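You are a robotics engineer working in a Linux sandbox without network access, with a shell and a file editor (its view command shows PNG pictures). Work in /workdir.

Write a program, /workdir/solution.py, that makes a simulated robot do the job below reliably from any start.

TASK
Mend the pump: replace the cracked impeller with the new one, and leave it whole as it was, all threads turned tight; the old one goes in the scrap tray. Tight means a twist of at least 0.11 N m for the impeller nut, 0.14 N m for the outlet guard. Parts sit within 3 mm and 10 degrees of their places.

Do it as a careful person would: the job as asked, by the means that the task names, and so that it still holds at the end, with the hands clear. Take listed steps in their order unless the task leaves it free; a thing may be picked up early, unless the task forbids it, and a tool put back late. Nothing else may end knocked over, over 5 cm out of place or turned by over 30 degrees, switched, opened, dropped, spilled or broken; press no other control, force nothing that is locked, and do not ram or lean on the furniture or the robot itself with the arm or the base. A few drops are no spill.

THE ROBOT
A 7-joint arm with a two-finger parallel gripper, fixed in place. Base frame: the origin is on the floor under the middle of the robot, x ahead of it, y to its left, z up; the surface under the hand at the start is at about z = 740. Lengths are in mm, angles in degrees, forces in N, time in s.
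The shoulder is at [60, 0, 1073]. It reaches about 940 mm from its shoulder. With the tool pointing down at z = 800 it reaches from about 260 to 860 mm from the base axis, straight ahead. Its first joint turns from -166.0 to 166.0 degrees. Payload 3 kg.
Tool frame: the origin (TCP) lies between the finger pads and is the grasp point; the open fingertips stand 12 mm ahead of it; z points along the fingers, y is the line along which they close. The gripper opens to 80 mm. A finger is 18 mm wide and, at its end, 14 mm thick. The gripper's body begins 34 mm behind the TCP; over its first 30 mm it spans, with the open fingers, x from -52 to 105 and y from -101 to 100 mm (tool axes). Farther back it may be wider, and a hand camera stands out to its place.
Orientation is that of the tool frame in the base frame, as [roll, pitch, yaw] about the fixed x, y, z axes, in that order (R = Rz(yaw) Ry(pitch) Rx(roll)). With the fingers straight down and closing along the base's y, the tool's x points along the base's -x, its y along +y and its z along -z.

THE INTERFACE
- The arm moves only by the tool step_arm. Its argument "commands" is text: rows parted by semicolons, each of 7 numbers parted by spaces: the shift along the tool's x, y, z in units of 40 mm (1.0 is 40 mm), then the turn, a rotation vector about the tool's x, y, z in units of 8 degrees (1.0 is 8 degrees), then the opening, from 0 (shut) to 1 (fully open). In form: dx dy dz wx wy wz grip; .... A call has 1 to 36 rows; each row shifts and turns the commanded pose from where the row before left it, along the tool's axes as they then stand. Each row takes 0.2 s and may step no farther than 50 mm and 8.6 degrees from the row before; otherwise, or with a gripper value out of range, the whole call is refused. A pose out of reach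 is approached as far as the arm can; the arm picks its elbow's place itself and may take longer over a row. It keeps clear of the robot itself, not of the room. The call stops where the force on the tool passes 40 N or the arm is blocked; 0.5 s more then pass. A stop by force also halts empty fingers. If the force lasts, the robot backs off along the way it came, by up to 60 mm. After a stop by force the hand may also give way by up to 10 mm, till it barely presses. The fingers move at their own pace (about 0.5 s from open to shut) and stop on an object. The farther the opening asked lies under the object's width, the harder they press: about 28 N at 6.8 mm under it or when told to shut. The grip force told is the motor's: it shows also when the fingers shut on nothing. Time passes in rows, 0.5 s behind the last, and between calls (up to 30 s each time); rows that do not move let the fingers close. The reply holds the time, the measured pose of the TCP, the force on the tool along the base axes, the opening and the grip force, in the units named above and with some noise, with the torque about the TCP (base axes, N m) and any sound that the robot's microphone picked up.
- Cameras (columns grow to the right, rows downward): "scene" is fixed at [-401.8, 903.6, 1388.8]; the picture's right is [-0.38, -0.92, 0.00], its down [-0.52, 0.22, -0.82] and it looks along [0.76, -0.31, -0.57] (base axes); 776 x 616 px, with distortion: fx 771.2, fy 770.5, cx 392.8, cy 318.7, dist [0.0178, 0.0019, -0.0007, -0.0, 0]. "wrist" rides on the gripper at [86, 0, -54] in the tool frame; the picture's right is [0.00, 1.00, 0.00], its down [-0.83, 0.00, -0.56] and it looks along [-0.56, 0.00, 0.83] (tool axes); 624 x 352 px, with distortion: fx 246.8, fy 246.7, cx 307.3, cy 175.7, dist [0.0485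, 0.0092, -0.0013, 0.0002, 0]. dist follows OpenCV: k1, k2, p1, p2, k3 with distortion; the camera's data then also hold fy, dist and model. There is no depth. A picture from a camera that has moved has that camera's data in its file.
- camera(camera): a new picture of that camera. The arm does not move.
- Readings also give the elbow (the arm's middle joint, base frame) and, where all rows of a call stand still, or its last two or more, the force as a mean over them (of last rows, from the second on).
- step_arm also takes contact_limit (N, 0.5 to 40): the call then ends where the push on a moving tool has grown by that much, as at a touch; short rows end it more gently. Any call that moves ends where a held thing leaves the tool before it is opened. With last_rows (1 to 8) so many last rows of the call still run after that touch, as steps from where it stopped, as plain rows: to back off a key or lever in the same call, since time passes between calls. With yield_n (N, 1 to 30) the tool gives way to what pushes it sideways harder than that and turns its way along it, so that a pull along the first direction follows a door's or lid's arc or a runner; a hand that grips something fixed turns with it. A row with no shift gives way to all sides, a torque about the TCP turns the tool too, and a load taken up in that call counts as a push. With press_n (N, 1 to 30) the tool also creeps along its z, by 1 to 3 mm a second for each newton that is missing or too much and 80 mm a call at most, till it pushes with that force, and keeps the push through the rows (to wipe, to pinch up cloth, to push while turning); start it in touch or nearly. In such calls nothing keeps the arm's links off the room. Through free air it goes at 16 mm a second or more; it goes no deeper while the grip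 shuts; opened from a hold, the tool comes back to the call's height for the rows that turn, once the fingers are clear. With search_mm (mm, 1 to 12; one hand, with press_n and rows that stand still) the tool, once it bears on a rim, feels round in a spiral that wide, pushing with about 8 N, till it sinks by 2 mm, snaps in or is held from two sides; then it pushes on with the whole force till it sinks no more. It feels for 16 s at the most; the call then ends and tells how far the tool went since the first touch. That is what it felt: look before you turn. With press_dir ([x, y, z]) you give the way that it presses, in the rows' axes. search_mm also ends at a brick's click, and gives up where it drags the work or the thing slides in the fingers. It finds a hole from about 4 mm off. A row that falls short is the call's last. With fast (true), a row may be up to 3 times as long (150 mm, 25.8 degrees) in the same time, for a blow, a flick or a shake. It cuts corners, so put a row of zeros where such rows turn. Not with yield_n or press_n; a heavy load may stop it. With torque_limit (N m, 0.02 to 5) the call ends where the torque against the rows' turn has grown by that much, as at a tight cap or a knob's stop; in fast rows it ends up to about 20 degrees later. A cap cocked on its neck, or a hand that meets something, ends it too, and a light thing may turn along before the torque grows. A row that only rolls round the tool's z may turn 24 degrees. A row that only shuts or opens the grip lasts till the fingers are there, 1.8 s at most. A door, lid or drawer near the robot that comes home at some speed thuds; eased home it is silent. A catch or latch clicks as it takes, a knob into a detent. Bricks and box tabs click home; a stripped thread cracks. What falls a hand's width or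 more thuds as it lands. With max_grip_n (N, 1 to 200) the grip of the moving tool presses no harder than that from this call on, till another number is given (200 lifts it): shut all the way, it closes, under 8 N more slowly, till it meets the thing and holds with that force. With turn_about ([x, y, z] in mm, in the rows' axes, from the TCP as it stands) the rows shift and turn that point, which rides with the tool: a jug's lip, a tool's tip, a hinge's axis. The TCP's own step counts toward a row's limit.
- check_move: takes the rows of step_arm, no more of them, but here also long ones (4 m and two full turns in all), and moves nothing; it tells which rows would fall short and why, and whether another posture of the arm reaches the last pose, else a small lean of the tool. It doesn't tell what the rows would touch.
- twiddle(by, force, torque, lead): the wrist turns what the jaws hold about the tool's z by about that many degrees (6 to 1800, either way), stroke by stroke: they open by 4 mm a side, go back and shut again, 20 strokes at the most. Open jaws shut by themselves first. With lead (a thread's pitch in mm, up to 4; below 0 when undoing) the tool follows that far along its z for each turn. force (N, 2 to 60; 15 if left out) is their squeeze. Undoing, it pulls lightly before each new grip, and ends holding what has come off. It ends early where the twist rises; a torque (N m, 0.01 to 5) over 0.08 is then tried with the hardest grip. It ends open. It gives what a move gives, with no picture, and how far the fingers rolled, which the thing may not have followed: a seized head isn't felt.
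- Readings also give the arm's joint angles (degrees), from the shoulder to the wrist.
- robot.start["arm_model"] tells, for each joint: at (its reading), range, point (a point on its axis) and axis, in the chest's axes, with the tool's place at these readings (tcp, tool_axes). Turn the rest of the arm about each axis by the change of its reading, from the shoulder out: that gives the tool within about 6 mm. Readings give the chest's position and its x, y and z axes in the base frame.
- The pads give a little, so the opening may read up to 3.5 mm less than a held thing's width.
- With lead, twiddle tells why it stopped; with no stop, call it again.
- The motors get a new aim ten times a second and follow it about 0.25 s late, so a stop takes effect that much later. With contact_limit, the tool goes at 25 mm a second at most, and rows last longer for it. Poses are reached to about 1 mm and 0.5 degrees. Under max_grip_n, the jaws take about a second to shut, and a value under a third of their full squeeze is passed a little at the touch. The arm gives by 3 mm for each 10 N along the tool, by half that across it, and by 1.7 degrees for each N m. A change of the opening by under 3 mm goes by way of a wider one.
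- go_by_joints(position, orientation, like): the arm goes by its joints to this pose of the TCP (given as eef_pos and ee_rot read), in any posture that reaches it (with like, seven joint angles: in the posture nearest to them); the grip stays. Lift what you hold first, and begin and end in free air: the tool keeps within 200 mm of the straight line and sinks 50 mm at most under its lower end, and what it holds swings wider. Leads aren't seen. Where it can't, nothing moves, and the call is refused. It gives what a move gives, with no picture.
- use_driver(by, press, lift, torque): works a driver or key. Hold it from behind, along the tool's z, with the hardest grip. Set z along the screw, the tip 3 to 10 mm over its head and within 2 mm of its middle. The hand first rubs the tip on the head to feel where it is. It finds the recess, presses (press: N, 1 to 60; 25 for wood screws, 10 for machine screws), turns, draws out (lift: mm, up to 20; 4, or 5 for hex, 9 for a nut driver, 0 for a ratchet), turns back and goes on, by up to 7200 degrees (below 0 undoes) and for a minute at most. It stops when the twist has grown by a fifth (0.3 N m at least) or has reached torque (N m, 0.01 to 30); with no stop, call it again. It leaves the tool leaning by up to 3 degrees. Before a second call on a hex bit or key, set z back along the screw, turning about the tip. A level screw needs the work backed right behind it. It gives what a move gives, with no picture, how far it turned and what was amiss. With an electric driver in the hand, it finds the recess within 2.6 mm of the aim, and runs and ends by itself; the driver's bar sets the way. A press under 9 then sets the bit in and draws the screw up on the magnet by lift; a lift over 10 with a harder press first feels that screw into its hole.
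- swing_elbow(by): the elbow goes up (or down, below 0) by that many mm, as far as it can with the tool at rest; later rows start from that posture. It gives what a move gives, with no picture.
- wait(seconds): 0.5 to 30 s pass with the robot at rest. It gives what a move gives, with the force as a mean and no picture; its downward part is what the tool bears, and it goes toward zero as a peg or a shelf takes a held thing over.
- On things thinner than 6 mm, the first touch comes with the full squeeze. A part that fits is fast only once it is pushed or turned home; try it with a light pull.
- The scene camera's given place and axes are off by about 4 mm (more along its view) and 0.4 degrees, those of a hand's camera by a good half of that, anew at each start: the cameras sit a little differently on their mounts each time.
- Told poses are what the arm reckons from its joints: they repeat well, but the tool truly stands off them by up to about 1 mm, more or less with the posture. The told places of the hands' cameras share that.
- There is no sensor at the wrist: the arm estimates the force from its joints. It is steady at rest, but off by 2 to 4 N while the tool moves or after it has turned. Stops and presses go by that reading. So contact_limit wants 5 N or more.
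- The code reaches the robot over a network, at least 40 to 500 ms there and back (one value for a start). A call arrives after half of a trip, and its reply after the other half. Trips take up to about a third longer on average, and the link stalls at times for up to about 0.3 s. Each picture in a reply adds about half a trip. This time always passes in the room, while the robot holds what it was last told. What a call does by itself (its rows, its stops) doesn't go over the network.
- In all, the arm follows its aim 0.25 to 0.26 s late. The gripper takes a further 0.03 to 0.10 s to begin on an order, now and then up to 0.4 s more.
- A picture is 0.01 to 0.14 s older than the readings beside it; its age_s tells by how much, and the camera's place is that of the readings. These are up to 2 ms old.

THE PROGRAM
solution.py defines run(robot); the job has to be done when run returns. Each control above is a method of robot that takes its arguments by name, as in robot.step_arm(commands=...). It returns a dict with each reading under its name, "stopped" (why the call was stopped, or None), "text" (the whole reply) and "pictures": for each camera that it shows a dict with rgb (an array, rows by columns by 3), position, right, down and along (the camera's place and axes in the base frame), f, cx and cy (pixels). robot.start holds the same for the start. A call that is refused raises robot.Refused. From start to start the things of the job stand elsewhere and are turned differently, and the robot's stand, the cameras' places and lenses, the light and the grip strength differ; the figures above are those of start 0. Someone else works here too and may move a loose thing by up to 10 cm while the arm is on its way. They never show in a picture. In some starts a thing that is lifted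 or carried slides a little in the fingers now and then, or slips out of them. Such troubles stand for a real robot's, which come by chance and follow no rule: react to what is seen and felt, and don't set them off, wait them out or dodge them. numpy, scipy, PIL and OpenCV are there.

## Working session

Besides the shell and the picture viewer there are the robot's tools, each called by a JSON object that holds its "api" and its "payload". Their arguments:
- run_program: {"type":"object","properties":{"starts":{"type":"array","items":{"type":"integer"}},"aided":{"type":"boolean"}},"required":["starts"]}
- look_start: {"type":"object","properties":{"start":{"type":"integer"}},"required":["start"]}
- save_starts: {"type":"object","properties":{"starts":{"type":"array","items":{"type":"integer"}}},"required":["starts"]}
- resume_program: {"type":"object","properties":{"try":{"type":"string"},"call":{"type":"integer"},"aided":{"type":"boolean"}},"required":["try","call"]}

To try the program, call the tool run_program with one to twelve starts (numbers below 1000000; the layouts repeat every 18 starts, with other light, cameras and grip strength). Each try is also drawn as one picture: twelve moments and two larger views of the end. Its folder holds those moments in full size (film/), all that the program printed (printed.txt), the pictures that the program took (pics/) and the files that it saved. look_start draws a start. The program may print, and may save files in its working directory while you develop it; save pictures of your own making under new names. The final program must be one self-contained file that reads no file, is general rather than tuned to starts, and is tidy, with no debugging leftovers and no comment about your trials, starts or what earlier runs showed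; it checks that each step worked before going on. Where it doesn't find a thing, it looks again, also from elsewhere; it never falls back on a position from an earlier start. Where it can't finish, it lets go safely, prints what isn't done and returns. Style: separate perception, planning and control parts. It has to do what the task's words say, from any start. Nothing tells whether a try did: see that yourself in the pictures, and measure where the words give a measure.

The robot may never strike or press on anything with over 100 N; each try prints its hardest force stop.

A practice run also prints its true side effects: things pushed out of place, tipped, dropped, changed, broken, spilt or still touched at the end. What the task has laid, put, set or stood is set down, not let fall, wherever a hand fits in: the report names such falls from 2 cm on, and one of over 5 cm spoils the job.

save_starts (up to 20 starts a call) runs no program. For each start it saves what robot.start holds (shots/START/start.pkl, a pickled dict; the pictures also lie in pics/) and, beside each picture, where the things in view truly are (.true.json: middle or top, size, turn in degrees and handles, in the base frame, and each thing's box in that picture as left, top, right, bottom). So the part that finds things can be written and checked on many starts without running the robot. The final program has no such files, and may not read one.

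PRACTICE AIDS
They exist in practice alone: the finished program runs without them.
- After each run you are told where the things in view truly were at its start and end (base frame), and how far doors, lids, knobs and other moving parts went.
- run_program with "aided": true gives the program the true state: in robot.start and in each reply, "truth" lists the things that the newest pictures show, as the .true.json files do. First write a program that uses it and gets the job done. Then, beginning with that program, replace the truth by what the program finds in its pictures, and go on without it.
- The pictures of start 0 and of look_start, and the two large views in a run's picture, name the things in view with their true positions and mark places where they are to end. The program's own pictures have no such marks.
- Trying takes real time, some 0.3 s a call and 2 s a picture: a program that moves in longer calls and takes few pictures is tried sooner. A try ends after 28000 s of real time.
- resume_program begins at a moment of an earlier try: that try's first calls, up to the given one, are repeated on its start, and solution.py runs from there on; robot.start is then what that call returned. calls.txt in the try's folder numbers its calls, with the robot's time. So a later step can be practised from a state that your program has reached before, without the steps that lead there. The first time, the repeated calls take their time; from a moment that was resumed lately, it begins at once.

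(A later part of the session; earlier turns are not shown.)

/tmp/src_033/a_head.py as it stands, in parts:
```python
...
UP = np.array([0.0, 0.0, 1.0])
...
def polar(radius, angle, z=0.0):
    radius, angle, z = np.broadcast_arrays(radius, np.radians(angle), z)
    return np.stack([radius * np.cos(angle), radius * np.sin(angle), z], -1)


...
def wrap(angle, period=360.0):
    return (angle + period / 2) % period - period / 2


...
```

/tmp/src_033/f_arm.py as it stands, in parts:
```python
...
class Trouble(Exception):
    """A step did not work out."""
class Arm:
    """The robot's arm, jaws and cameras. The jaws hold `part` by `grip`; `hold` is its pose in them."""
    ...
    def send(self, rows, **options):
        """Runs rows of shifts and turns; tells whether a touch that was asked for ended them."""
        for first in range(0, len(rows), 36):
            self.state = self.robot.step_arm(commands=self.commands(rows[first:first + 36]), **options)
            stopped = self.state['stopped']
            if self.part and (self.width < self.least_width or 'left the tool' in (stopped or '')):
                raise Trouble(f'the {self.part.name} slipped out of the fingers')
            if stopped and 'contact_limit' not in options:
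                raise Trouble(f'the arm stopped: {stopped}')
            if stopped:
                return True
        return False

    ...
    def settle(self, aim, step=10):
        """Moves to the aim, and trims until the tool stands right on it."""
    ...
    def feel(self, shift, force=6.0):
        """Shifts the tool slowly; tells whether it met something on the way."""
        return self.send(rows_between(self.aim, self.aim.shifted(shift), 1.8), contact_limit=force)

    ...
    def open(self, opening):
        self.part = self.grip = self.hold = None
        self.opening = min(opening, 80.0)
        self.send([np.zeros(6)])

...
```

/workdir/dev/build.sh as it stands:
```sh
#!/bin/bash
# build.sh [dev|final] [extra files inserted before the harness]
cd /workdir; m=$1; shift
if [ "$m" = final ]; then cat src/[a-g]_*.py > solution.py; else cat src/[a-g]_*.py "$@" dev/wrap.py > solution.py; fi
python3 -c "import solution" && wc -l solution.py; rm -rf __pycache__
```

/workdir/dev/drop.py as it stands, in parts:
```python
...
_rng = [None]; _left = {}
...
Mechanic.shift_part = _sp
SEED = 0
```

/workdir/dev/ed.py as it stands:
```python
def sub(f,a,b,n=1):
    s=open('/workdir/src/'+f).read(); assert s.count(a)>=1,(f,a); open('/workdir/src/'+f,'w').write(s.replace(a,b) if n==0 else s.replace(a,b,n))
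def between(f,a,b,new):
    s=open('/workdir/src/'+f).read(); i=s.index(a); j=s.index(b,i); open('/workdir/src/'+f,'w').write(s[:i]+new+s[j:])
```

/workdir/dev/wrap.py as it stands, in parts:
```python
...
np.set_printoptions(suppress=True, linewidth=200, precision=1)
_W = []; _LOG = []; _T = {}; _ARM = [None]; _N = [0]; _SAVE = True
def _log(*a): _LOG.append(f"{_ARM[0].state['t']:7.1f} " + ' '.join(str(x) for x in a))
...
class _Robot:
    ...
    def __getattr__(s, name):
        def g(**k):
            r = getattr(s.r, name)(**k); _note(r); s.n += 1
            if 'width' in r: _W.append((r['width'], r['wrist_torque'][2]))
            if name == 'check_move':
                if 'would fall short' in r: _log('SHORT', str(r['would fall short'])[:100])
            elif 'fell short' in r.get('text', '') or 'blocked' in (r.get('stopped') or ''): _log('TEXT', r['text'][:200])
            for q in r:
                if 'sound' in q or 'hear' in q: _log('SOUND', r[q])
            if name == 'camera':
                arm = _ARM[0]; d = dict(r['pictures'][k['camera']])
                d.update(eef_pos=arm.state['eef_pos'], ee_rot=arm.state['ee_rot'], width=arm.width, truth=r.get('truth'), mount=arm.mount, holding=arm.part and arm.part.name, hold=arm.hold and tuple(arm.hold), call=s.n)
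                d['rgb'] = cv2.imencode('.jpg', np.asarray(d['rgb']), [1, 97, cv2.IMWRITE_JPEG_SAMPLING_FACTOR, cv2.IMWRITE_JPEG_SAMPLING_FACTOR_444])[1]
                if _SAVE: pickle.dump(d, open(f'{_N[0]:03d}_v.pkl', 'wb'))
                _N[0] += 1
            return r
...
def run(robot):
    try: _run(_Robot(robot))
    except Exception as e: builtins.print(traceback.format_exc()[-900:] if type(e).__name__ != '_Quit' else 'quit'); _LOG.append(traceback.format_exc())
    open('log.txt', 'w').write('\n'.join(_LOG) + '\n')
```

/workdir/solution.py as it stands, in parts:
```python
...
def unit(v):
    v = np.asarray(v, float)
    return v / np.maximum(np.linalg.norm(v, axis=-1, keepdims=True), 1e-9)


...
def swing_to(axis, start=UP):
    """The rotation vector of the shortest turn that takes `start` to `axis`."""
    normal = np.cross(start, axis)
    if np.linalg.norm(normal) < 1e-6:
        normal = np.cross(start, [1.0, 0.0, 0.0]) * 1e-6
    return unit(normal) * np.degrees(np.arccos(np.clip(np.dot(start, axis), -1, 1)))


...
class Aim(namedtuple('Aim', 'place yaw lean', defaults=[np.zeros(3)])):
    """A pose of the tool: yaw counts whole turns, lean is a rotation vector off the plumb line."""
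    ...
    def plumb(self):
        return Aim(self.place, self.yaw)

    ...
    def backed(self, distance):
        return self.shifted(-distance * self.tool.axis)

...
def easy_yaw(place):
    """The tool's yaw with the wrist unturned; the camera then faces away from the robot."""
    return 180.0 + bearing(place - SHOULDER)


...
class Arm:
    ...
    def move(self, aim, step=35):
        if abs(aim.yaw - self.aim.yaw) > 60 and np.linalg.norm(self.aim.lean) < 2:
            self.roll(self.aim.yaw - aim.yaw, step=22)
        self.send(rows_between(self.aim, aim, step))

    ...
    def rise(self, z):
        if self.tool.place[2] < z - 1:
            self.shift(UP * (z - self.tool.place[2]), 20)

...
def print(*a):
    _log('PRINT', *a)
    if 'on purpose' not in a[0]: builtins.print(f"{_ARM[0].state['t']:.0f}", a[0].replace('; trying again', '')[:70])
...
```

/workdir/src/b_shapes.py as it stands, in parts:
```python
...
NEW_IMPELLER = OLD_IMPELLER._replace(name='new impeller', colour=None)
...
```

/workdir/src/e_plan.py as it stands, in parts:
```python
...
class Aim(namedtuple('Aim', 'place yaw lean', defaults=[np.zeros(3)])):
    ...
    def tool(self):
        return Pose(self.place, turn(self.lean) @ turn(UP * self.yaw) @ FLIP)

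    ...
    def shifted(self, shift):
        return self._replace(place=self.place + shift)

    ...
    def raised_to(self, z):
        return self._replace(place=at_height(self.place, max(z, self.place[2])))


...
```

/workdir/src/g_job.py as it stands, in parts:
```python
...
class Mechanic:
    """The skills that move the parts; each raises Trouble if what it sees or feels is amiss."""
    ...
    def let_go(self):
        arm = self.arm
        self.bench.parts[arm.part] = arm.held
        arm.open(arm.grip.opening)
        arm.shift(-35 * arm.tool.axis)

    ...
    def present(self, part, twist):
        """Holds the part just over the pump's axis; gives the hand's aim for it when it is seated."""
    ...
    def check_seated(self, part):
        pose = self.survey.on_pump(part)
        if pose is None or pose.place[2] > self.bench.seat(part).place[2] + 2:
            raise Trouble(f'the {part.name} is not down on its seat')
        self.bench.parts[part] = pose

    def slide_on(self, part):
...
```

```bash
cd /workdir; for s in 29 32; do echo S$s; grep -E "widths|lower" runs/034_start$s/log.txt | awk '$1>450' | sed -e 's/TRUE \[[0-9., ]*\]//' | cut -c1-200; done; for s in 30 31 33; do echo S$s; grep -E "widths" runs/034_start$s/log.txt | tail -4 | sed -e 's/TRUE \[[0-9., ]*\]//' | cut -c1-200; done
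```

```text
S29
  482.6 lower  6.57 #35 9.3s w22.8 z852.1 
  496.1 widths [22.5, 22.5, 22.5, 22.5, 22.5, 22.5] [-0.47, -0.51, -0.52, -0.49, -0.47, -0.49] 23.7  [837.0, 851.0] yaw 124.0 tilt 0
  517.5 widths [23.0, 23.0, 23.0, 23.0, 23.0, 23.0] [-0.2, -0.21, -0.25, -0.37, -0.32, -0.36] 23.1  [836.0, 850.0] yaw -156.0 tilt 0
  540.8 widths [22.8, 22.8, 22.8, 22.8, 22.8, 22.8] [-0.36, -0.34, -0.42, -0.55, -0.47, -0.54] 22.4  [835.0, 849.0] yaw -74.0 tilt 0
  564.8 widths [22.0, 22.0, 22.0, 22.0, 22.0, 22.0] [-0.47, -0.45, -0.41, -0.4, -0.34, -0.34] 22.5  [835.0, 849.0] yaw 7.0 tilt 0
  588.5 widths [22.5, 22.5, 22.5, 22.5, 22.5, 22.5] [-0.3, -0.36, -0.37, -0.35, -0.39, -0.41] 23.1  [834.0, 848.0] yaw 87.0 tilt 0
  611.2 widths [23.0, 23.0, 23.0, 23.0, 23.0, 23.0] [-0.21, -0.26, -0.23, -0.27, -0.33, -0.42] 22.0  [833.0, 847.0] yaw 167.0 tilt 0
  635.0 widths [22.8, 22.8, 22.8, 22.8, 22.8, 22.8] [-0.44, -0.4, -0.45, -0.47, -0.48, -0.48] 22.5  [832.0, 846.0] yaw -113.0 tilt 0
  657.8 widths [23.0, 22.5, 22.2, 22.8, 23.0, 23.0] [-0.39, -0.39, -0.2, 0.01, -0.15, -0.33] 22.2  [832.0, 846.0] yaw 63.0 tilt 0
  677.1 widths [23.0, 22.5, 22.2, 22.5, 23.0, 23.0] [-0.4, -0.39, -0.22, 0.0, -0.1, -0.1] 24.1  [832.0, 846.0] yaw 61.0 tilt 0
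  731.7 lower  6.63 #42 5.4s w34.2 z872.6 
  741.1 widths [34.2] [-0.37] 24.3  [813.0, 874.0] yaw -93.0 tilt 0
  757.6 widths [34.0] [-0.48] 22.5  [811.0, 871.0] yaw 13.0 tilt 0
  776.7 widths [34.2] [-0.22] 21.0  [810.0, 871.0] yaw -20.0 tilt 0
  792.3 widths [34.0] [-0.12] 22.6  [810.0, 871.0] yaw -20.0 tilt 0
S32
  644.9 lower  7.18 #66 2.3s w22.7 z851.8 
  657.1 widths [22.7, 22.7, 22.7, 22.7, 22.7, 22.7] [-0.1, -0.14, -0.06, -0.14, -0.15, -0.12] 24.9  [837.0, 851.0] yaw -86.0 tilt 0
  678.4 widths [23.0, 23.0, 23.0, 23.0, 23.0, 23.0] [-0.1, -0.08, -0.14, -0.05, -0.11, -0.15] 24.6  [836.0, 850.0] yaw -6.0 tilt 0
  699.8 widths [22.7, 22.7, 22.7, 22.7, 22.7, 22.7] [-0.13, -0.1, -0.02, -0.04, -0.16, -0.22] 23.3  [835.0, 849.0] yaw 76.0 tilt 0
  721.9 widths [22.0, 22.0, 22.0, 22.0, 22.0, 22.0] [-0.15, -0.05, -0.04, -0.14, -0.09, -0.15] 24.3  [835.0, 849.0] yaw 157.0 tilt 0
  744.1 widths [22.3, 22.3, 22.3, 22.3, 22.3, 22.3] [-0.08, -0.13, -0.15, -0.13, -0.12, -0.11] 23.0  [834.0, 848.0] yaw -125.0 tilt 0
  763.9 widths [23.0, 23.0, 23.0, 23.0, 23.0, 23.0] [0.01, -0.09, -0.05, -0.12, -0.12, -0.11] 23.8  [833.0, 847.0] yaw -46.0 tilt 0
  784.4 widths [23.0, 23.0, 23.0, 23.0, 23.0, 23.0] [-0.09, -0.05, -0.17, -0.17, -0.09, -0.13] 24.7  [832.0, 846.0] yaw 34.0 tilt 0
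  805.0 widths [22.0, 22.0, 22.3, 22.7, 22.7, 22.7] [-0.02, 0.13, 0.2, 0.11, 0.0, 0.04] 24.1  [832.0, 846.0] yaw -144.0 tilt 0
  826.1 widths [22.7, 22.3, 22.3, 22.7, 23.0, 23.0] [-0.1, -0.09, 0.18, 0.08, 0.03, 0.11] 26.9  [832.0, 846.0] yaw -146.0 tilt 0
  882.5 lower  6.99 #73 6.6s w33.8 z881.6 
  891.0 widths [33.8] [-0.01] 26.3  [813.0, 874.0] yaw -86.0 tilt 0
  908.8 widths [33.8] [0.05] 23.7  [811.0, 871.0] yaw 20.0 tilt 0
  922.7 widths [34.2] [0.42] 25.0  [810.0, 871.0] yaw -13.0 tilt 0
  939.9 widths [34.2] [0.31] 23.2  [810.0, 871.0] yaw -13.0 tilt 0
S30
  985.5 widths [33.9] [0.12] 21.7  [813.0, 874.0] yaw -125.0 tilt 0
 1009.7 widths [34.2] [0.01] 21.0  [811.0, 871.0] yaw -19.0 tilt 0
 1033.3 widths [33.9] [0.24] 21.0  [810.0, 871.0] yaw -53.0 tilt 0
 1056.4 widths [33.9] [-0.02] 19.1  [810.0, 871.0] yaw -53.0 tilt 0
S31
  935.4 widths [33.9] [-0.18] 22.3  [813.0, 874.0] yaw -170.0 tilt 0
  956.9 widths [34.2] [-0.27] 22.0  [811.0, 871.0] yaw -64.0 tilt 0
  973.3 widths [33.9] [0.39] 21.8  [810.0, 871.0] yaw -99.0 tilt 0
  993.9 widths [33.9] [0.49] 21.7  [810.0, 871.0] yaw -99.0 tilt 0
S33
  797.7 widths [34.4] [0.01] 24.2  [811.0, 871.0] yaw 55.0 tilt 0
  815.4 widths [34.4] [0.4] 21.4  [810.0, 871.0] yaw 24.0 tilt 0
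  835.4 widths [34.0] [0.78] 21.6  [810.0, 871.0] yaw 20.0 tilt 0
  854.9 widths [34.0] [0.62] 21.1  [810.0, 871.0] yaw 20.0 tilt 0
```

```bash
cd /workdir; grep -h SOUND runs/034_start*/log.txt | cut -c9-80 | sort | uniq -c; awk '$1>=395 && $1<=600' runs/034_start36/log.txt | grep -v -E "> |feel  False" | cut -c1-175; for s in 29 30 31 32 33 34 35 37 38 39 40; do grep -A1 "present new" runs/034_start$s/log.txt | tail -2 | tr '\n' ' ' | sed -e 's/present new impeller//; s/#[0-9]* [0-9.]*s//g' | cut -c9-200; echo; done | grep .
```

```text
      5 SOUND thud
  419.2 track new impeller (0.74 <[458.1 516.6 740.4] tilt 0 yaw 47>) #25 TRUE [458.0, 517.0] [740.0, 765.0] yaw -13.0 tilt 0
  421.7 track new impeller (0.71 <[458.1 516.5 740.4] tilt 0 yaw 47>) #26 TRUE [458.0, 517.0] [740.0, 765.0] yaw -13.0 tilt 0
  432.9 seize new impeller None #26 0.9s w18.9 z767.9 TRUE [459.0, 516.0] [740.0, 765.0] yaw -13.0 tilt 0
  438.9 find_held new impeller (0.62 <[-1.1  0.  28.1] tilt 179 yaw -38>) #27 0.1s w18.9 z885.0 TRUE [459.0, 516.0] [857.0, 882.0] yaw -13.0 tilt 0
  442.0 find_held new impeller (0.66 <[ 0.   0.9 26.4] tilt 178 yaw -33>) #28 0.1s w18.9 z886.1 TRUE [290.0, 644.0] [858.0, 884.0] yaw 11.0 tilt 0
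  452.1 feel  True #28 4.9s w18.9 z858.4 
  452.1 PRINT the new impeller does not go onto the shaft; trying again
  455.4 free_spot new impeller [580.7 481.8 740.4] #28 0.1s w18.9 z878.7 TRUE [291.0, 644.0] [850.0, 876.0] yaw 16.0 tilt 1
  472.7 feel  True #28 3.1s w18.9 z768.1 
  472.7 lower  1.24 #28 9.9s w18.9 z768.1 
  496.9 find_lying new impeller (0.67 <[581.4 480.4 740.4] tilt 0 yaw 10>) #33 9.6s w37.0 z1040.5 TRUE [581.0, 480.0] [740.0, 765.0] yaw -110.0 tilt 0
  528.2 track new impeller (0.76 <[581.1 480.2 740.4] tilt 0 yaw 10>) #34 TRUE [581.0, 480.0] [740.0, 765.0] yaw -110.0 tilt 0
  530.9 track new impeller (0.73 <[581.1 480.6 740.4] tilt 0 yaw 10>) #35 TRUE [581.0, 480.0] [740.0, 765.0] yaw -110.0 tilt 0
  541.9 seize new impeller None #35 1.0s w18.9 z767.5 TRUE [582.0, 480.0] [740.0, 765.0] yaw -110.0 tilt 0
  547.9 find_held new impeller (0.62 <[-0.2 -0.2 27.4] tilt 179 yaw 32>) #36 0.1s w18.9 z884.1 TRUE [581.0, 480.0] [857.0, 882.0] yaw -110.0 tilt 0
  554.0 find_held new impeller (0.65 <[ 1.1  0.8 26.8] tilt 179 yaw -53>) #37 0.1s w18.9 z884.6 TRUE [288.0, 642.0] [857.0, 883.0] yaw 11.0 tilt 0
  564.5 feel  True #37 5.7s w18.9 z834.5 
  569.2 measure_height new impeller (0.77 <[289.7 643.8 807.5] tilt 0 yaw 16>) #38 0.1s w37.0 z879.7 TRUE [290.0, 644.0] [807.0, 832.0] yaw 16.0 tilt 0
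  592.2 track impeller nut (0.87 <[ 97.1 682.5 740.4] tilt 0 yaw 0>) #41 TRUE [97.0, 682.0] [740.0, 754.0] yaw -106.0 tilt 0
  599.9 track impeller nut (0.83 <[ 97.4 682.6 740.4] tilt 0 yaw 0>) #42 TRUE [97.0, 682.0] [740.0, 754.0] yaw -106.0 tilt 0
 <[325.1 466.9 834.1] tw 6 lean 0>  w18.8 z885.8 TRUE [325.0, 467.0] [858.0, 884.0] yaw 75.0 tilt 1   424.2 feel  True  w18.8 z834.7  
 <[325.6 608.2 834.1] tw -12 lean 0>  w19.0 z884.7 TRUE [326.0, 609.0] [857.0, 883.0] yaw 14.0 tilt 0   516.5 feel  True  w19.0 z834.3  
 <[325.7 538.  837.7] tw 11 lean 0>  w19.0 z883.6 TRUE [327.0, 538.0] [853.0, 878.0] yaw 75.0 tilt 0   581.9 feel  True  w18.8 z837.9  
 <[359.6 715.7 834. ] tw 28 lean 0>  w18.7 z884.6 TRUE [361.0, 714.0] [857.0, 883.0] yaw 135.0 tilt 1   538.0 feel  True  w18.7 z834.4  
 <[290.2 643.3 834.2] tw -6 lean 0>  w18.9 z883.3 TRUE [290.0, 644.0] [856.0, 881.0] yaw -166.0 tilt 0   407.9 feel  True  w18.9 z834.1  
 <[326.  537.7 835.1] tw 1 lean 0>  w18.8 z884.8 TRUE [325.0, 538.0] [857.0, 882.0] yaw -165.0 tilt 0   437.8 feel  True  w18.8 z835.0  
 <[361.6 643.3 837.7] tw 10 lean 0>  w18.2 z885.5 TRUE [362.0, 644.0] [854.0, 880.0] yaw -46.0 tilt 0   444.9 feel  True  w18.2 z838.2  
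 <[291.  642.4 834.3] tw 25 lean 0>  w19.1 z884.4 TRUE [291.0, 644.0] [858.0, 884.0] yaw -104.0 tilt 0   423.2 feel  True  w19.1 z833.1  
 <[430.  572.9 834. ] tw -22 lean 0>  w19.2 z883.9 TRUE [432.0, 572.0] [856.0, 882.0] yaw 75.0 tilt 0   413.5 feel  True  w19.2 z834.4  
 <[431.6 572.  834.5] tw -12 lean 0>  w19.4 z884.9 TRUE [432.0, 572.0] [858.0, 883.0] yaw -105.0 tilt 0   424.1 feel  True  w19.4 z834.1  
 <[219.  644.6 834.8] tw 28 lean 0>  w19.2 z884.3 TRUE [219.0, 645.0] [856.0, 881.0] yaw 134.0 tilt 0   449.4 feel  True  w19.2 z835.4  
```

```bash
cd /workdir; for s in 30 31 32 33; do grep -E -B1 -A12 "PRINT the .* slipped" runs/034_start$s/log.txt | grep -E "slipped|locate|measure_h|seize" | sed -e 's/#[0-9]* [0-9.]*s//g; s/; trying again//' | cut -c1-170; done; grep -h -E "find_held" runs/034_start*/log.txt | sed -e 's/.*find_held //' | awk '{print $2}' | sort | uniq -c;  grep -h -E "find_held" runs/034_start*/log.txt | sed -e 's/.*find_held \([a-z]* [a-z]*\) (\([0-9.]*\) <\[\(.*\)\] tilt \([0-9]*\).*/\2 \1 \3 \4/' | sort -n | head -5
```

```text
  879.5 seize outlet guard None  w33.9 z797.1 TRUE [387.0, 401.0] [740.0, 801.0] yaw -42.0 tilt 0
  884.7 PRINT the outlet guard slipped out of the fingers
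  916.2 locate outlet guard <[392.8 396.7 740.4] tilt 0 yaw 18>  w51.8 z896.2 TRUE [393.0, 397.0] [740.0, 800.0] yaw -42.0 tilt 0
  949.1 seize outlet guard None  w33.9 z796.5 TRUE [393.0, 397.0] [740.0, 801.0] yaw -42.0 tilt 0
  119.4 PRINT the outlet guard slipped out of the fingers
  127.6 measure_height outlet guard (0.74 <[324.9 537.5 816.2] tilt 0 yaw 15>)  w51.8 z911.4 TRUE [325.0, 537.0] [816.0, 877.0] yaw 155.0 tilt 0
  143.6 seize outlet guard None  w33.9 z872.7 TRUE [325.0, 537.0] [816.0, 877.0] yaw 155.0 tilt 0
  165.1 seize outlet guard None  w33.9 z875.9 TRUE [326.0, 538.0] [816.0, 877.0] yaw 158.0 tilt 0
  382.5 PRINT the impeller nut slipped out of the fingers
  412.6 locate impeller nut <[448.1 261.  740. ] tilt 0 yaw 0>  w40.0 z814.5 TRUE [448.0, 261.0] [740.0, 754.0] yaw 138.0 tilt 0
  443.1 seize impeller nut None  w22.4 z753.6 TRUE [448.0, 261.0] [740.0, 754.0] yaw 138.0 tilt 1
  278.3 PRINT the impeller nut slipped out of the fingers
  298.8 locate impeller nut <[403.4 616.9 740.1] tilt 0 yaw -0>  w40.0 z851.6 TRUE [405.0, 616.0] [740.0, 754.0] yaw -167.0 tilt 0
  322.9 seize impeller nut None  w22.3 z755.2 TRUE [405.0, 616.0] [740.0, 754.0] yaw -167.0 tilt 0
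  332.4 PRINT the impeller nut slipped out of the fingers
  353.0 locate impeller nut <[518.  548.7 740.1] tilt 0 yaw -0>  w40.0 z814.6 TRUE [519.0, 548.0] [740.0, 754.0] yaw 76.0 tilt 0
  375.1 seize impeller nut None  w22.3 z752.9 TRUE [519.0, 548.0] [740.0, 754.0] yaw 76.0 tilt 0
  470.2 PRINT the new impeller slipped out of the fingers
  489.4 locate new impeller <[503.7 621.7 740.1] tilt 0 yaw 94>  w37.1 z857.6 TRUE [504.0, 621.0] [740.0, 765.0] yaw 153.0 tilt 0
  521.4 seize new impeller None  w18.7 z767.5 TRUE [504.0, 620.0] [740.0, 765.0] yaw 153.0 tilt 0
  586.0 PRINT the impeller nut slipped out of the fingers
  608.9 locate impeller nut <[484.5 586.5 740.1] tilt 0 yaw 0>  w40.0 z832.9 TRUE [486.0, 586.0] [740.0, 754.0] yaw -57.0 tilt 0
  629.8 seize impeller nut None  w22.7 z753.5 TRUE [486.0, 586.0] [740.0, 754.0] yaw -57.0 tilt 0
  689.1 seize outlet guard None  w33.7 z796.2 TRUE [485.0, 548.0] [740.0, 801.0] yaw -45.0 tilt 0
  693.2 PRINT the outlet guard slipped out of the fingers
  713.4 locate outlet guard <[482.9 549.1 740.1] tilt 0 yaw 34>  w51.4 z895.9 TRUE [483.0, 549.0] [740.0, 801.0] yaw -46.0 tilt 0
  742.2 seize outlet guard None  w33.7 z796.4 TRUE [482.0, 549.0] [740.0, 801.0] yaw -46.0 tilt 0
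     36 guard
     27 impeller
     39 nut
0.56 outlet guard -0.8  0.5 59.1 179
0.57 outlet guard  0.1  0.1 56.  179
0.60 outlet guard -0.1 -0.9 58.  180
0.61 new impeller -0.9 -0.3 27.2 179
0.62 new impeller -0.2 -0.2 27.4 179
```

```bash
cd /workdir; python3 - <<'E'
exec(open('/workdir/dev/ed.py').read())
between('g_job.py','    def slide_on(self, part):','    def stands_fast','''    def slide_on(self, part):
        arm = self.arm
        aim = self.present(part, 0)
        arm.feel(UP * (aim.place[2] - 6 - arm.tool.place[2]), 7)
        if arm.tool.place[2] > aim.place[2] + 4:
            arm.send([np.zeros(6)], press_n=9, search_mm=4)
        if arm.tool.place[2] > aim.place[2] + 4:
            raise Trouble(f'the {part.name} does not go onto the shaft')
        self.let_go()
        self.check_seated(part)

''')
E
cat >> dev/drop.py <<'E'
_present = Mechanic.present
def _off(self, part, twist):
    aim = _present(self, part, twist)
    if part is NEW_IMPELLER and not _left.get('off'):
        _left['off'] = 1; d = polar(2.2, _rng[0].uniform(0, 360)); aim = aim.shifted(d); self.arm.settle(aim.raised_to(self.arm.tool.place[2]))
    return aim
Mechanic.present = _off
_send = Arm.send
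def _send2(self, rows, **o):
    try: return _send(self, rows, **o)
    finally:
        if 'search_mm' in o: _log('SEARCH', self.state['stopped'], self.state['text'][:400].replace('\n', ' | '), self.tool.place)
Arm.send = _send2
STEPS = STEPS[:4]
E
sed -i 's/^SEED = 0/SEED = 1/' dev/drop.py; dev/build.sh dev dev/drop.py
```

```text
1577 solution.py
```

{"api": "run_program", "payload": {"starts": [7,9,10,11,12,13], "aided": true}}

```text
start 7: the program ran to its end; ended at 362 s after 266 calls; force stops 0; side effects: none; picture: runs/035_start7/film.png
truly, at the start (base frame, mm): new impeller middle [391.0, 386.0, 752.0], turned 7.0 degrees; impeller nut middle [290.0, 502.0, 839.0], turned -45.0 degrees; outlet guard middle [290.0, 502.0, 840.0], turned -45.0 degrees; cracked impeller middle [290.0, 502.0, 819.0], turned -45.0 degrees; scrap tray top [111.0, 578.0, 744.0], turned -56.0 degrees; red plug middle [558.0, 195.0, 747.0], turned 17.0 degrees; yellow plug middle [591.0, 228.0, 747.0], turned 17.0 degrees; green plug middle [526.0, 163.0, 747.0], turned 17.0 degrees; blue plug middle [493.0, 130.0, 747.0], turned 17.0 degrees; pump unit leaflet middle [522.0, 649.0, 873.0], turned -50.0 degrees
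truly, at the end (base frame, mm): new impeller middle [391.0, 386.0, 752.0], turned 7.0 degrees; outlet guard middle [550.0, 339.0, 790.0], turned 70.0 degrees; yellow plug middle [591.0, 228.0, 747.0], turned 17.0 degrees; red plug middle [558.0, 195.0, 747.0], turned 17.0 degrees; green plug middle [526.0, 163.0, 747.0], turned 17.0 degrees; pump unit leaflet middle [522.0, 649.0, 873.0], turned -50.0 degrees; blue plug middle [493.0, 130.0, 747.0], turned 17.0 degrees
285 the hand does not get to its place
309 the hand does not get to its place
317 the hand does not get to its place
326 the hand does not get to its place
334 the hand does not get to its place
343 the hand does not get to its place
352 the hand does not get to its place
360 the hand does not get to its place
361 Stopped: too much trouble with the outlet guard. Not done: take the ou

start 9: the program ran to its end; ended at 1110 s after 670 calls; force stops 0; side effects: none; picture: runs/035_start9/film.png
truly, at the start (base frame, mm): new impeller middle [586.0, 527.0, 752.0], turned -128.0 degrees; impeller nut middle [467.0, 608.0, 839.0], turned -45.0 degrees; outlet guard middle [467.0, 608.0, 840.0], turned -45.0 degrees; cracked impeller middle [467.0, 608.0, 819.0], turned -45.0 degrees; scrap tray top [271.0, 784.0, 744.0], turned -41.0 degrees
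truly, at the end (base frame, mm): new impeller middle [466.0, 608.0, 819.0], turned -166.0 degrees; impeller nut middle [280.0, 616.0, 747.0], turned 86.0 degrees; outlet guard middle [581.0, 361.0, 770.0], turned 150.0 degrees; cracked impeller middle [271.0, 781.0, 756.0], turned -170.0 degrees; scrap tray top [269.0, 785.0, 744.0], turned -41.0 degrees; pump unit leaflet middle [574.0, 852.0, 873.0], turned -31.0 degrees; scrap tray middle [269.0, 785.0, 755.0], turned -41.0 degrees
716 the new impeller slipped out of the fingers
1106 The pump is mended.

start 10: the program ran to its end; ended at 1133 s after 780 calls; force stops 0; side effects: none; picture: runs/035_start10/film.png
truly, at the start (base frame, mm): new impeller middle [521.0, 385.0, 752.0], turned -47.0 degrees; impeller nut middle [361.0, 502.0, 839.0], turned -45.0 degrees; outlet guard middle [361.0, 502.0, 840.0], turned -45.0 degrees; cracked impeller middle [361.0, 502.0, 819.0], turned -45.0 degrees; scrap tray top [170.0, 686.0, 744.0], turned -11.0 degrees; blue plug middle [564.0, 130.0, 747.0], turned 17.0 degrees; green plug middle [596.0, 163.0, 747.0], turned 17.0 degrees; red plug middle [629.0, 195.0, 747.0], turned 17.0 degrees; yellow plug middle [661.0, 228.0, 747.0], turned 17.0 degrees
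truly, at the end (base frame, mm): new impeller middle [361.0, 502.0, 819.0], turned -106.0 degrees; impeller nut middle [667.0, 376.0, 747.0], turned -92.0 degrees; outlet guard middle [407.0, 313.0, 770.0], turned 150.0 degrees; cracked impeller middle [170.0, 685.0, 756.0], turned 60.0 degrees; scrap tray top [170.0, 686.0, 744.0], turned -11.0 degrees; pump unit leaflet middle [573.0, 695.0, 873.0], turned -47.0 degrees; scrap tray middle [170.0, 686.0, 755.0], turned -11.0 degrees
1029 the arm stopped: stopped in row 1: it sank and bears again, or is held
1130 The pump is mended.

start 11: the program ran to its end; ended at 1916 s after 1423 calls; force stops 3, the hardest at 53 N; side effects: none; picture: runs/035_start11/film.png
truly, at the start (base frame, mm): new impeller middle [498.0, 230.0, 752.0], turned -19.0 degrees; impeller nut middle [325.0, 467.0, 839.0], turned -45.0 degrees; outlet guard middle [325.0, 467.0, 840.0], turned -45.0 degrees; cracked impeller middle [325.0, 467.0, 819.0], turned -45.0 degrees; scrap tray top [103.0, 574.0, 744.0], turned -59.0 degrees; pump unit leaflet middle [495.0, 621.0, 873.0], turned -35.0 degrees; green plug middle [561.0, 127.0, 747.0], turned 17.0 degrees; blue plug middle [529.0, 95.0, 747.0], turned 17.0 degrees; red plug middle [594.0, 160.0, 747.0], turned 17.0 degrees; yellow plug middle [626.0, 192.0, 747.0], turned 17.0 degrees
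truly, at the end (base frame, mm): new impeller middle [498.0, 230.0, 752.0], turned -19.0 degrees; impeller nut middle [309.0, 444.0, 822.0], turned -149.0 degrees; outlet guard middle [535.0, 362.0, 770.0], turned 160.0 degrees; cracked impeller middle [325.0, 467.0, 819.0], turned -38.0 degrees; scrap tray top [103.0, 574.0, 744.0], turned -59.0 degrees; pump unit leaflet middle [495.0, 621.0, 873.0], turned -35.0 degrees; scrap tray middle [103.0, 574.0, 755.0], turned -59.0 degrees; red plug middle [594.0, 160.0, 747.0], turned 17.0 degrees; green plug middle [561.0, 127.0, 747.0], turned 17.0 degrees; yellow plug middle [626.0, 192.0, 747.0], turned 17.0 degrees; blue plug middle [529.0, 95.0, 747.0], turned 17.0 degrees
506 the arm stopped: stopped in row 1: the force on the tool passed its li
852 the hand cannot get at the impeller nut
1201 the hand cannot get at the impeller nut
1250 the arm stopped: stopped in row 1: the force on the tool passed its li
1604 the hand cannot get at the impeller nut
1651 something is in the hand's way
1912 the hand does not get to its place
1913 Stopped: the arm stopped: stopped in row 1: the force on the tool pass

start 12: the program ran to its end; ended at 1221 s after 912 calls; force stops 0; side effects: none; picture: runs/035_start12/film.png
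truly, at the start (base frame, mm): new impeller middle [474.0, 498.0, 752.0], turned 5.0 degrees; impeller nut middle [325.0, 608.0, 839.0], turned -45.0 degrees; outlet guard middle [325.0, 608.0, 840.0], turned -45.0 degrees; cracked impeller middle [325.0, 608.0, 819.0], turned -45.0 degrees; scrap tray top [211.0, 765.0, 744.0], turned -51.0 degrees
truly, at the end (base frame, mm): new impeller middle [325.0, 608.0, 819.0], turned 75.0 degrees; impeller nut middle [382.0, 429.0, 747.0], turned -18.0 degrees; outlet guard middle [613.0, 461.0, 770.0], turned 70.0 degrees; cracked impeller middle [211.0, 764.0, 756.0], turned -10.0 degrees; scrap tray top [211.0, 765.0, 744.0], turned -51.0 degrees; scrap tray middle [211.0, 765.0, 755.0], turned -51.0 degrees; pump unit leaflet middle [523.0, 832.0, 873.0], turned -50.0 degrees
257 something is in the hand's way
1126 the arm stopped: stopped in row 1: it sank and bears again, or is held
1218 The pump is mended.

start 13: the program ran to its end; ended at 1232 s after 826 calls; force stops 0; side effects: none; picture: runs/035_start13/film.png
truly, at the start (base frame, mm): new impeller middle [456.0, 390.0, 752.0], turned 41.0 degrees; impeller nut middle [325.0, 537.0, 839.0], turned -45.0 degrees; outlet guard middle [325.0, 537.0, 840.0], turned -45.0 degrees; cracked impeller middle [325.0, 537.0, 819.0], turned -45.0 degrees; scrap tray top [150.0, 652.0, 744.0], turned -51.0 degrees; scrap tray middle [150.0, 652.0, 755.0], turned -51.0 degrees
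truly, at the end (base frame, mm): new impeller middle [325.0, 538.0, 819.0], turned 15.0 degrees; impeller nut middle [466.0, 262.0, 747.0], turned -104.0 degrees; outlet guard middle [597.0, 477.0, 770.0], turned -20.0 degrees; cracked impeller middle [152.0, 662.0, 756.0], turned 81.0 degrees; scrap tray top [149.0, 653.0, 744.0], turned -51.0 degrees; pump unit leaflet middle [434.0, 756.0, 873.0], turned -36.0 degrees; scrap tray middle [149.0, 653.0, 755.0], turned -51.0 degrees
174 the outlet guard slipped out of the fingers
1131 the arm stopped: stopped in row 1: it sank and bears again, or is held
1230 The pump is mended.
```

```bash
cd /workdir; grep -h SEARCH runs/035_start*/log.txt | cut -c1-330; f() { grep -v -E "widths|stands_fast" runs/$1/log.txt | awk -v a=$2 -v b=$3 '$1>=a && $1<=b' | grep -v -E "> (free_hand|take|close_in|let_go)|locate|examine|free_spot" | sed -e 's/#[0-9]* [0-9.]*s//g; s/; trying again//'| cut -c1-170; }; f 035_start7 120 320
```

```text
 1028.7 SEARCH stopped in row 1: it sank and bears again, or is held from two sides; the commanded pose is now the measured one t: 1028.7 | eef_pos: [360.9, 503.0, 834.3] | ee_rot: [-179.8, 0.1, -124.7] | ft_force: [0.4, -0.1, 1.7] | mean force: [1.19, -2.3, 4.59] | wrist_torque: [-0.18, 0.09, -0.01] | width: 18.9 | finger_force
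 1126.5 SEARCH stopped in row 1: it sank and bears again, or is held from two sides; the commanded pose is now the measured one t: 1126.5 | eef_pos: [325.1, 607.0, 834.5] | ee_rot: [-179.6, 0.7, -84.8] | ft_force: [0.9, 0.1, -0.1] | mean force: [-0.45, -1.01, 2.86] | wrist_torque: [0.15, 0.17, 0.13] | width: 18.8 | finger_force:
 1130.8 SEARCH stopped in row 1: it sank and bears again, or is held from two sides; the commanded pose is now the measured one t: 1130.8 | eef_pos: [326.0, 535.4, 834.2] | ee_rot: [179.9, -0.4, -95.5] | ft_force: [-2.4, -2.7, 0.1] | mean force: [-0.83, -2.72, 3.27] | wrist_torque: [0.13, -0.35, -0.03] | width: 18.6 | finger_for
  121.5 feel  False  w33.9 z880.0 
  125.6 feel  False  w33.9 z910.7 
  126.6 find_held outlet guard (0.65 <[ 0.4  0.4 56.5] tilt 180 yaw -26>)  w33.9 z919.0 TRUE [290.0, 501.0] [862.0, 923.0] yaw 155.0 tilt 0
  126.6 choose  (<[242.7 697.1 796.9] tw -25 lean 0> grip34)  w33.9 z919.0 
  130.8 DROP outlet guard from pump 143 TRUE [245.0, 717.0] [740.0, 800.0] yaw -72.0 tilt 180
  130.8 PRINT dropped on purpose
  163.3 find_lying outlet guard (0.62 <[245.7 717.4 801.1] tilt 180 yaw -168>)  w51.8 z923.6 TRUE [245.0, 717.0] [740.0, 800.0] yaw -72.0 tilt 180
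  163.3 choose  (<[256.8 670.9 798.4] tw -56 lean 36> grip4.4)  w51.8 z923.6 
  188.6 track outlet guard (0.69 <[244.7 717.1 801.1] tilt 180 yaw -168>) #20 TRUE [245.0, 717.0] [740.0, 800.0] yaw -72.0 tilt 180
  191.9 track outlet guard (0.65 <[244.6 717.2 800.9] tilt 180 yaw -168>) #21 TRUE [245.0, 717.0] [740.0, 800.0] yaw -72.0 tilt 180
  201.1 feel  False  w27.8 z798.9 
  202.2 seize outlet guard None  w5.0 z799.0 TRUE [243.0, 717.0] [740.0, 801.0] yaw -70.0 tilt 180
  206.4 feel  False  w5.0 z828.0 
  208.3 choose  (<[540.5 397.4 794.2] tw 120 lean 54> grip4.4)  w5.0 z942.3 
  229.8 feel  True  w5.0 z792.7 
  229.8 lower  -1.50  w5.0 z792.7 
  260.0 find_lying outlet guard (0.73 <[521.5 349.  790.2] tilt 90 yaw 153>)  w28.1 z904.9 TRUE [550.0, 339.0] [737.0, 844.0] yaw 70.0 tilt 90
  260.0 choose  (<[573.  332.7 794.6] tw -63 lean 46> grip34)  w28.1 z904.9 
  285.1 PRINT the hand does not get to its place
  308.6 PRINT the hand does not get to its place
  317.3 PRINT the hand does not get to its place
```

```bash
cd /workdir; ls runs/035_start7 | grep -v pkl; awk 'NR>=1' runs/035_start7/calls.txt | sed -n '150,175p' | cut -c1-220
```

```text
calls.txt
film
film.png
log.txt
pics
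printed.txt
solution.py
150 230.9 s step_arm
151 232.2 s step_arm
152 234.4 s step_arm
153 236.6 s step_arm
154 238.5 s step_arm
155 239.7 s step_arm
156 239.9 s camera
157 241.8 s step_arm
158 242.8 s step_arm
159 243.0 s camera
160 245.8 s step_arm
161 246.8 s step_arm
162 248.8 s step_arm
163 249.8 s step_arm
164 250.8 s step_arm
165 251.7 s step_arm
166 252.6 s step_arm
167 253.6 s step_arm
168 253.8 s camera
169 255.8 s step_arm
170 256.8 s step_arm
171 257.0 s camera
172 259.1 s step_arm
173 260.0 s step_arm
174 260.2 s camera
175 265.8 s check_move
```

View /workdir/runs/035_start7/film.png

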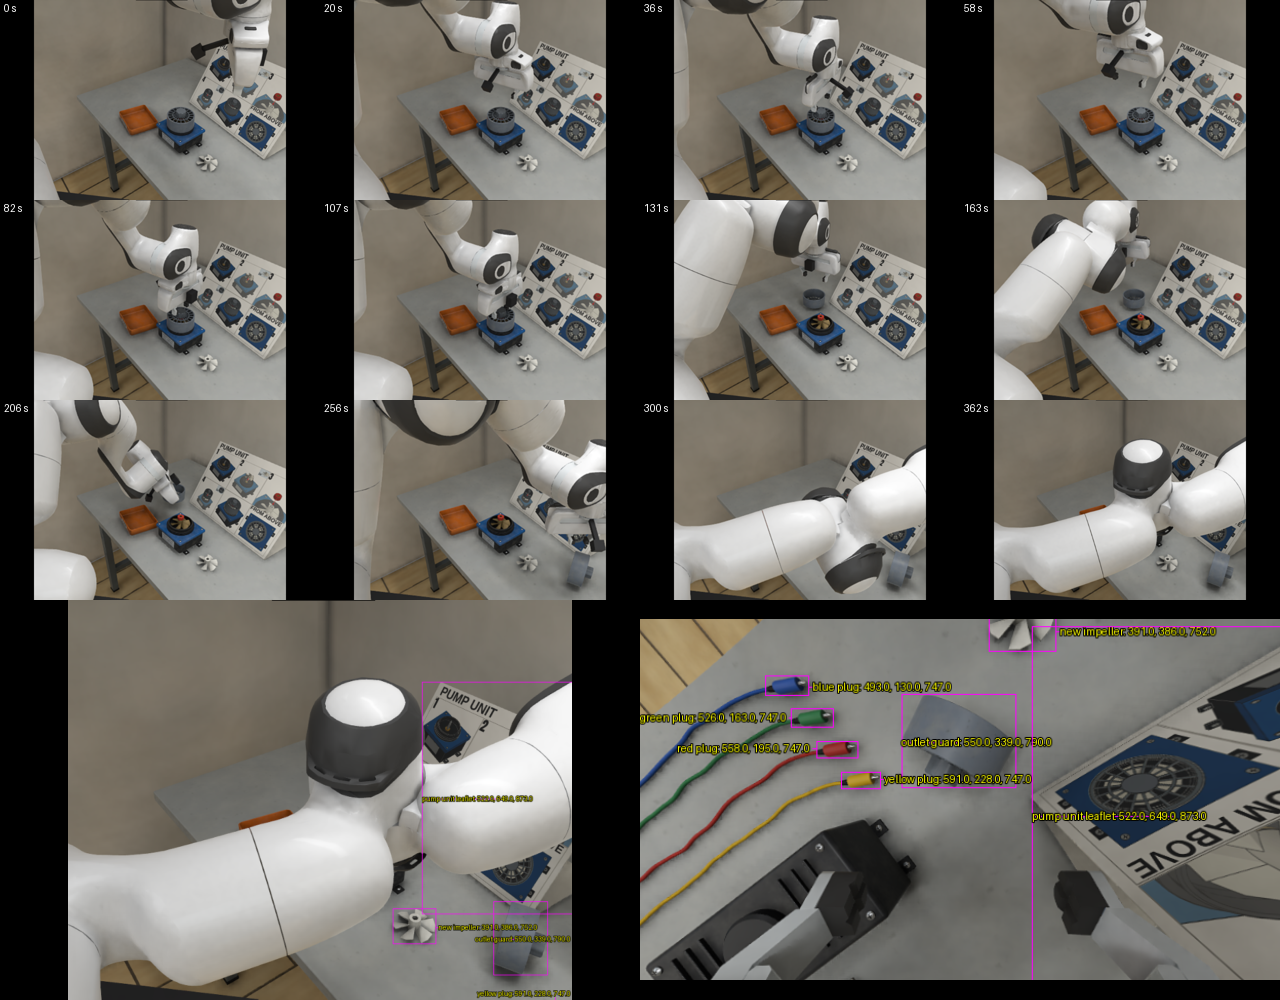

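```bash
cd /workdir; cat src/[a-g]_*.py > solution.py; cat >> solution.py <<'E'
def run(robot):
    np.set_printoptions(suppress=True, precision=1, linewidth=200)
    arm = Arm(robot); arm.opening = arm.width
    def st(t): print(t, arm.state['joint angles'], arm.state['elbow'], arm.tool.place, round(arm.aim.twist), arm.aim.lean)
    st('start')
    arm.state = robot.swing_elbow(by=300); st('swung')
    place = np.array([573., 332.7, 794.6]); axis = unit([28.5, -10, 0])
    for tw in (-63,):
        aim = Aim(place, easy_yaw(place) + tw, swing_to(unit(axis + UP * 0.966)))
        arm.rise(960); st('risen'); arm.move(aim.plumb.raised_to(960), 30); st('plumb')
        arm.state = robot.swing_elbow(by=300); st('swung')
        arm.move(aim.raised_to(960), 30); st('leaned')
        arm.state = robot.swing_elbow(by=300); st('swung')
        arm.move(aim.backed(50), 20); st('down')
        arm.move(aim.raised_to(960), 30); st('up')
        arm.move(aim.plumb.raised_to(960), 30); st('plumb')
        arm.state = robot.swing_elbow(by=300); st('swung')
E
```

```text
(no output)
```

{"api": "resume_program", "payload": {"try": "035_start7", "call": 174, "aided": true}}

```text
start 7: the program ran to its end; ended at 278 s after 11 calls; force stops 0; side effects: none; picture: runs/036_start7/film.png
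truly, at the start (base frame, mm): new impeller middle [391.0, 386.0, 752.0], turned 7.0 degrees; impeller nut middle [290.0, 502.0, 839.0], turned -45.0 degrees; outlet guard middle [290.0, 502.0, 840.0], turned -45.0 degrees; cracked impeller middle [290.0, 502.0, 819.0], turned -45.0 degrees; scrap tray top [111.0, 578.0, 744.0], turned -56.0 degrees; red plug middle [558.0, 195.0, 747.0], turned 17.0 degrees; yellow plug middle [591.0, 228.0, 747.0], turned 17.0 degrees; green plug middle [526.0, 163.0, 747.0], turned 17.0 degrees; blue plug middle [493.0, 130.0, 747.0], turned 17.0 degrees; pump unit leaflet middle [522.0, 649.0, 873.0], turned -50.0 degrees
truly, at the end (base frame, mm): new impeller middle [391.0, 386.0, 752.0], turned 7.0 degrees; impeller nut middle [290.0, 502.0, 839.0], turned -45.0 degrees; outlet guard middle [550.0, 339.0, 790.0], turned 70.0 degrees; cracked impeller middle [290.0, 502.0, 819.0], turned -45.0 degrees; scrap tray top [111.0, 578.0, 744.0], turned -56.0 degrees; yellow plug middle [591.0, 228.0, 747.0], turned 17.0 degrees; red plug middle [558.0, 195.0, 747.0], turned 17.0 degrees; green plug middle [526.0, 163.0, 747.0], turned 17.0 degrees; blue plug middle [493.0, 130.0, 747.0], turned 17.0 degrees; pump unit leaflet middle [522.0, 649.0, 873.0], turned -50.0 degrees
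start [10.0, 19.9, 27.1, 121.3, -13.6, 41.7, -170.2] [228.1, 68.0, 1345.0] [521.8 342.8 904. ] 180 [-0.1  0.   0. ]
swung [10.0, 19.9, 27.1, 121.3, -13.6, 41.7, -170.2] [227.0, 68.1, 1345.0] [521.9 342.9 904.1] 180 [-0.1  0.   0. ]
risen [8.1, 13.9, 29.4, 119.9, -9.2, 48.3, -173.2] [198.1, 61.1, 1363.0] [521.3 342.7 960.9] 180 [-0.1 -0.1  0. ]
plumb [29.4, 17.8, 3.8, 111.9, -1.3, 50.3, 63.4] [210.2, 91.0, 1349.0] [572.8 332.9 960. ] -62 [ 0.1  0.  -0. ]
swung [29.3, 17.7, 3.8, 112.2, -1.3, 49.9, 63.4] [209.0, 90.0, 1348.9] [572.9 332.5 959.7] -63 [ 0.3 -0.1  0. ]
leaned [15.8, 39.4, 9.9, 79.8, 24.1, 95.9, 50.4] [310.0, 86.1, 1265.1] [572.1 332.8 960.5] -63 [15.  43.4 -0. ]
swung [15.8, 39.5, 9.9, 79.7, 24.2, 96.0, 50.4] [310.0, 84.7, 1265.1] [572.6 332.8 960.4] -63 [15.1 43.4 -0. ]
down [15.8, 56.2, 8.6, 69.7, 21.8, 90.8, 45.9] [353.1, 96.0, 1181.1] [606.3 321.3 829.7] -60 [15.1 43.5 -0. ]
up [15.5, 39.7, 10.2, 79.7, 24.0, 95.8, 50.3] [311.1, 85.1, 1263.9] [573.3 331.7 958.6] -63 [15.2 43.4 -0. ]
plumb [31.2, 17.8, 1.8, 111.8, -0.4, 50.3, 63.3] [208.1, 93.1, 1349.0] [573.2 332.6 960.1] -63 [ 0.3  0.1 -0. ]
swung [31.3, 17.8, 1.7, 111.9, -0.5, 50.2, 63.3] [208.1, 93.1, 1349.0] [572.9 332.8 960.1] -63 [ 0.2 -0.1  0. ]
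```

```bash
cd /workdir; python3 - <<'E'
exec(open('/workdir/dev/ed.py').read())
sub('../dev/wrap.py',"            if name == 'check_move':","            if 'joint angles' in r: _M.append(f\"{s.n} {r['t']} {name} {np.round(r['eef_pos'])} {np.round(r['ee_rot'])} J{np.round(r['joint angles'])} E{r['elbow'][2]:.0f} F{r['ft_force']} w{r['width']} {(r['stopped'] or '')[:60]}\")\n            if name == 'check_move':")
sub('../dev/wrap.py',"_W = []; ","_W = []; _M = []; ")
sub('../dev/wrap.py',"    open('log.txt', 'w')","    open('moves.txt', 'w').write('\\n'.join(_M) + '\\n')\n    open('log.txt', 'w')")
sub('f_arm.py',"if stopped and 'contact_limit' not in options:","if stopped and not options.keys() & {'contact_limit', 'search_mm'}:")
E
f() { grep -v -E "widths|stands_fast" runs/$1/log.txt | awk -v a=$2 -v b=$3 '$1>=a && $1<=b' | grep -v -E "> (free_hand|take|close_in|let_go)|locate|examine|free_spot" | sed -e 's/#[0-9]* [0-9.]*s//g; s/; trying again//'| cut -c1-150; }; f 035_start11 380 640;  dev/build.sh dev dev/drop.py
```

```text
  387.5 track impeller nut (0.86 <[302.4 446.1 819.8] tilt 63 yaw 2>) #31 TRUE [308.0, 444.0] [806.0, 839.0] yaw -126.0 tilt 64
  394.5 track impeller nut (0.85 <[302.3 446.1 819.8] tilt 63 yaw 2>) #32 TRUE [308.0, 444.0] [806.0, 839.0] yaw -126.0 tilt 64
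  403.1 feel  True  w40.1 z845.0 
  430.7 find_lying impeller nut (0.76 <[301.9 446.6 819.9] tilt 62 yaw 2>)  w40.1 z887.4 TRUE [308.0, 444.0] [806.0, 839.0] yaw -126.0 tilt 64
  430.7 choose  (<[309.3 441.7 835.5] tw -74 lean 26> grip22.5)  w40.1 z887.4 
  443.9 track impeller nut (0.53 <[301.4 446.2 819.9] tilt 62 yaw 2>) #38 TRUE [308.0, 444.0] [806.0, 839.0] yaw -126.0 tilt 64
  448.2 track impeller nut (0.75 <[301.4 446.5 819.7] tilt 62 yaw 2>) #39 TRUE [308.0, 444.0] [806.0, 839.0] yaw -126.0 tilt 64
  452.8 feel  True  w40.1 z845.4 
  475.6 find_lying impeller nut (0.76 <[302.  446.5 819.8] tilt 63 yaw -3>)  w40.1 z886.1 TRUE [308.0, 444.0] [806.0, 839.0] yaw -126.0 tilt 64
  475.6 choose  (<[312.3 441.9 831.2] tw 88 lean 51> grip22.5)  w40.1 z886.1 
  493.7 track impeller nut (0.71 <[302.2 445.9 819.8] tilt 63 yaw -3>) #45 TRUE [308.0, 444.0] [806.0, 839.0] yaw -126.0 tilt 64
  500.9 track impeller nut (0.29 <[295.9 449.3 819.7] tilt 63 yaw -3>) #46 TRUE [307.0, 444.0] [806.0, 839.0] yaw -126.0 tilt 64
  506.3 PRINT the arm stopped: stopped in row 1: the force on the tool passed its limit at 41 N (the readings are from after the stop); the commanded 
  533.9 find_lying impeller nut (0.76 <[306.1 447.1 818.4] tilt 61 yaw -4>)  w57.8 z886.5 TRUE [310.0, 443.0] [806.0, 838.0] yaw -149.0 tilt 61
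  533.9 choose  (<[313.7 438.1 832.7] tw -94 lean 61> grip22.5)  w57.8 z886.5 
  552.9 track impeller nut (0.79 <[305.5 446.2 818.4] tilt 61 yaw -4>) #52 TRUE [310.0, 443.0] [806.0, 838.0] yaw -149.0 tilt 61
  559.9 track impeller nut (0.81 <[305.5 446.5 818.2] tilt 61 yaw -4>) #53 TRUE [310.0, 443.0] [806.0, 838.0] yaw -149.0 tilt 61
  568.8 feel  True  w39.3 z835.5 
  596.1 find_lying impeller nut (0.75 <[304.7 447.7 818.9] tilt 66 yaw -4>)  w39.7 z886.9 TRUE [310.0, 443.0] [806.0, 838.0] yaw -149.0 tilt 60
  596.1 choose  (<[312.3 440.1 830.1] tw 68 lean 42> grip22.5)  w39.7 z886.9 
  609.2 track impeller nut (0.85 <[303.4 448.2 818.9] tilt 66 yaw -4>) #59 TRUE [310.0, 443.0] [806.0, 838.0] yaw -149.0 tilt 60
  612.5 track impeller nut (0.65 <[301.2 450.9 819.2] tilt 66 yaw -4>) #60 TRUE [310.0, 443.0] [806.0, 838.0] yaw -149.0 tilt 60
  618.4 feel  True  w39.5 z841.3 
1579 solution.py
```

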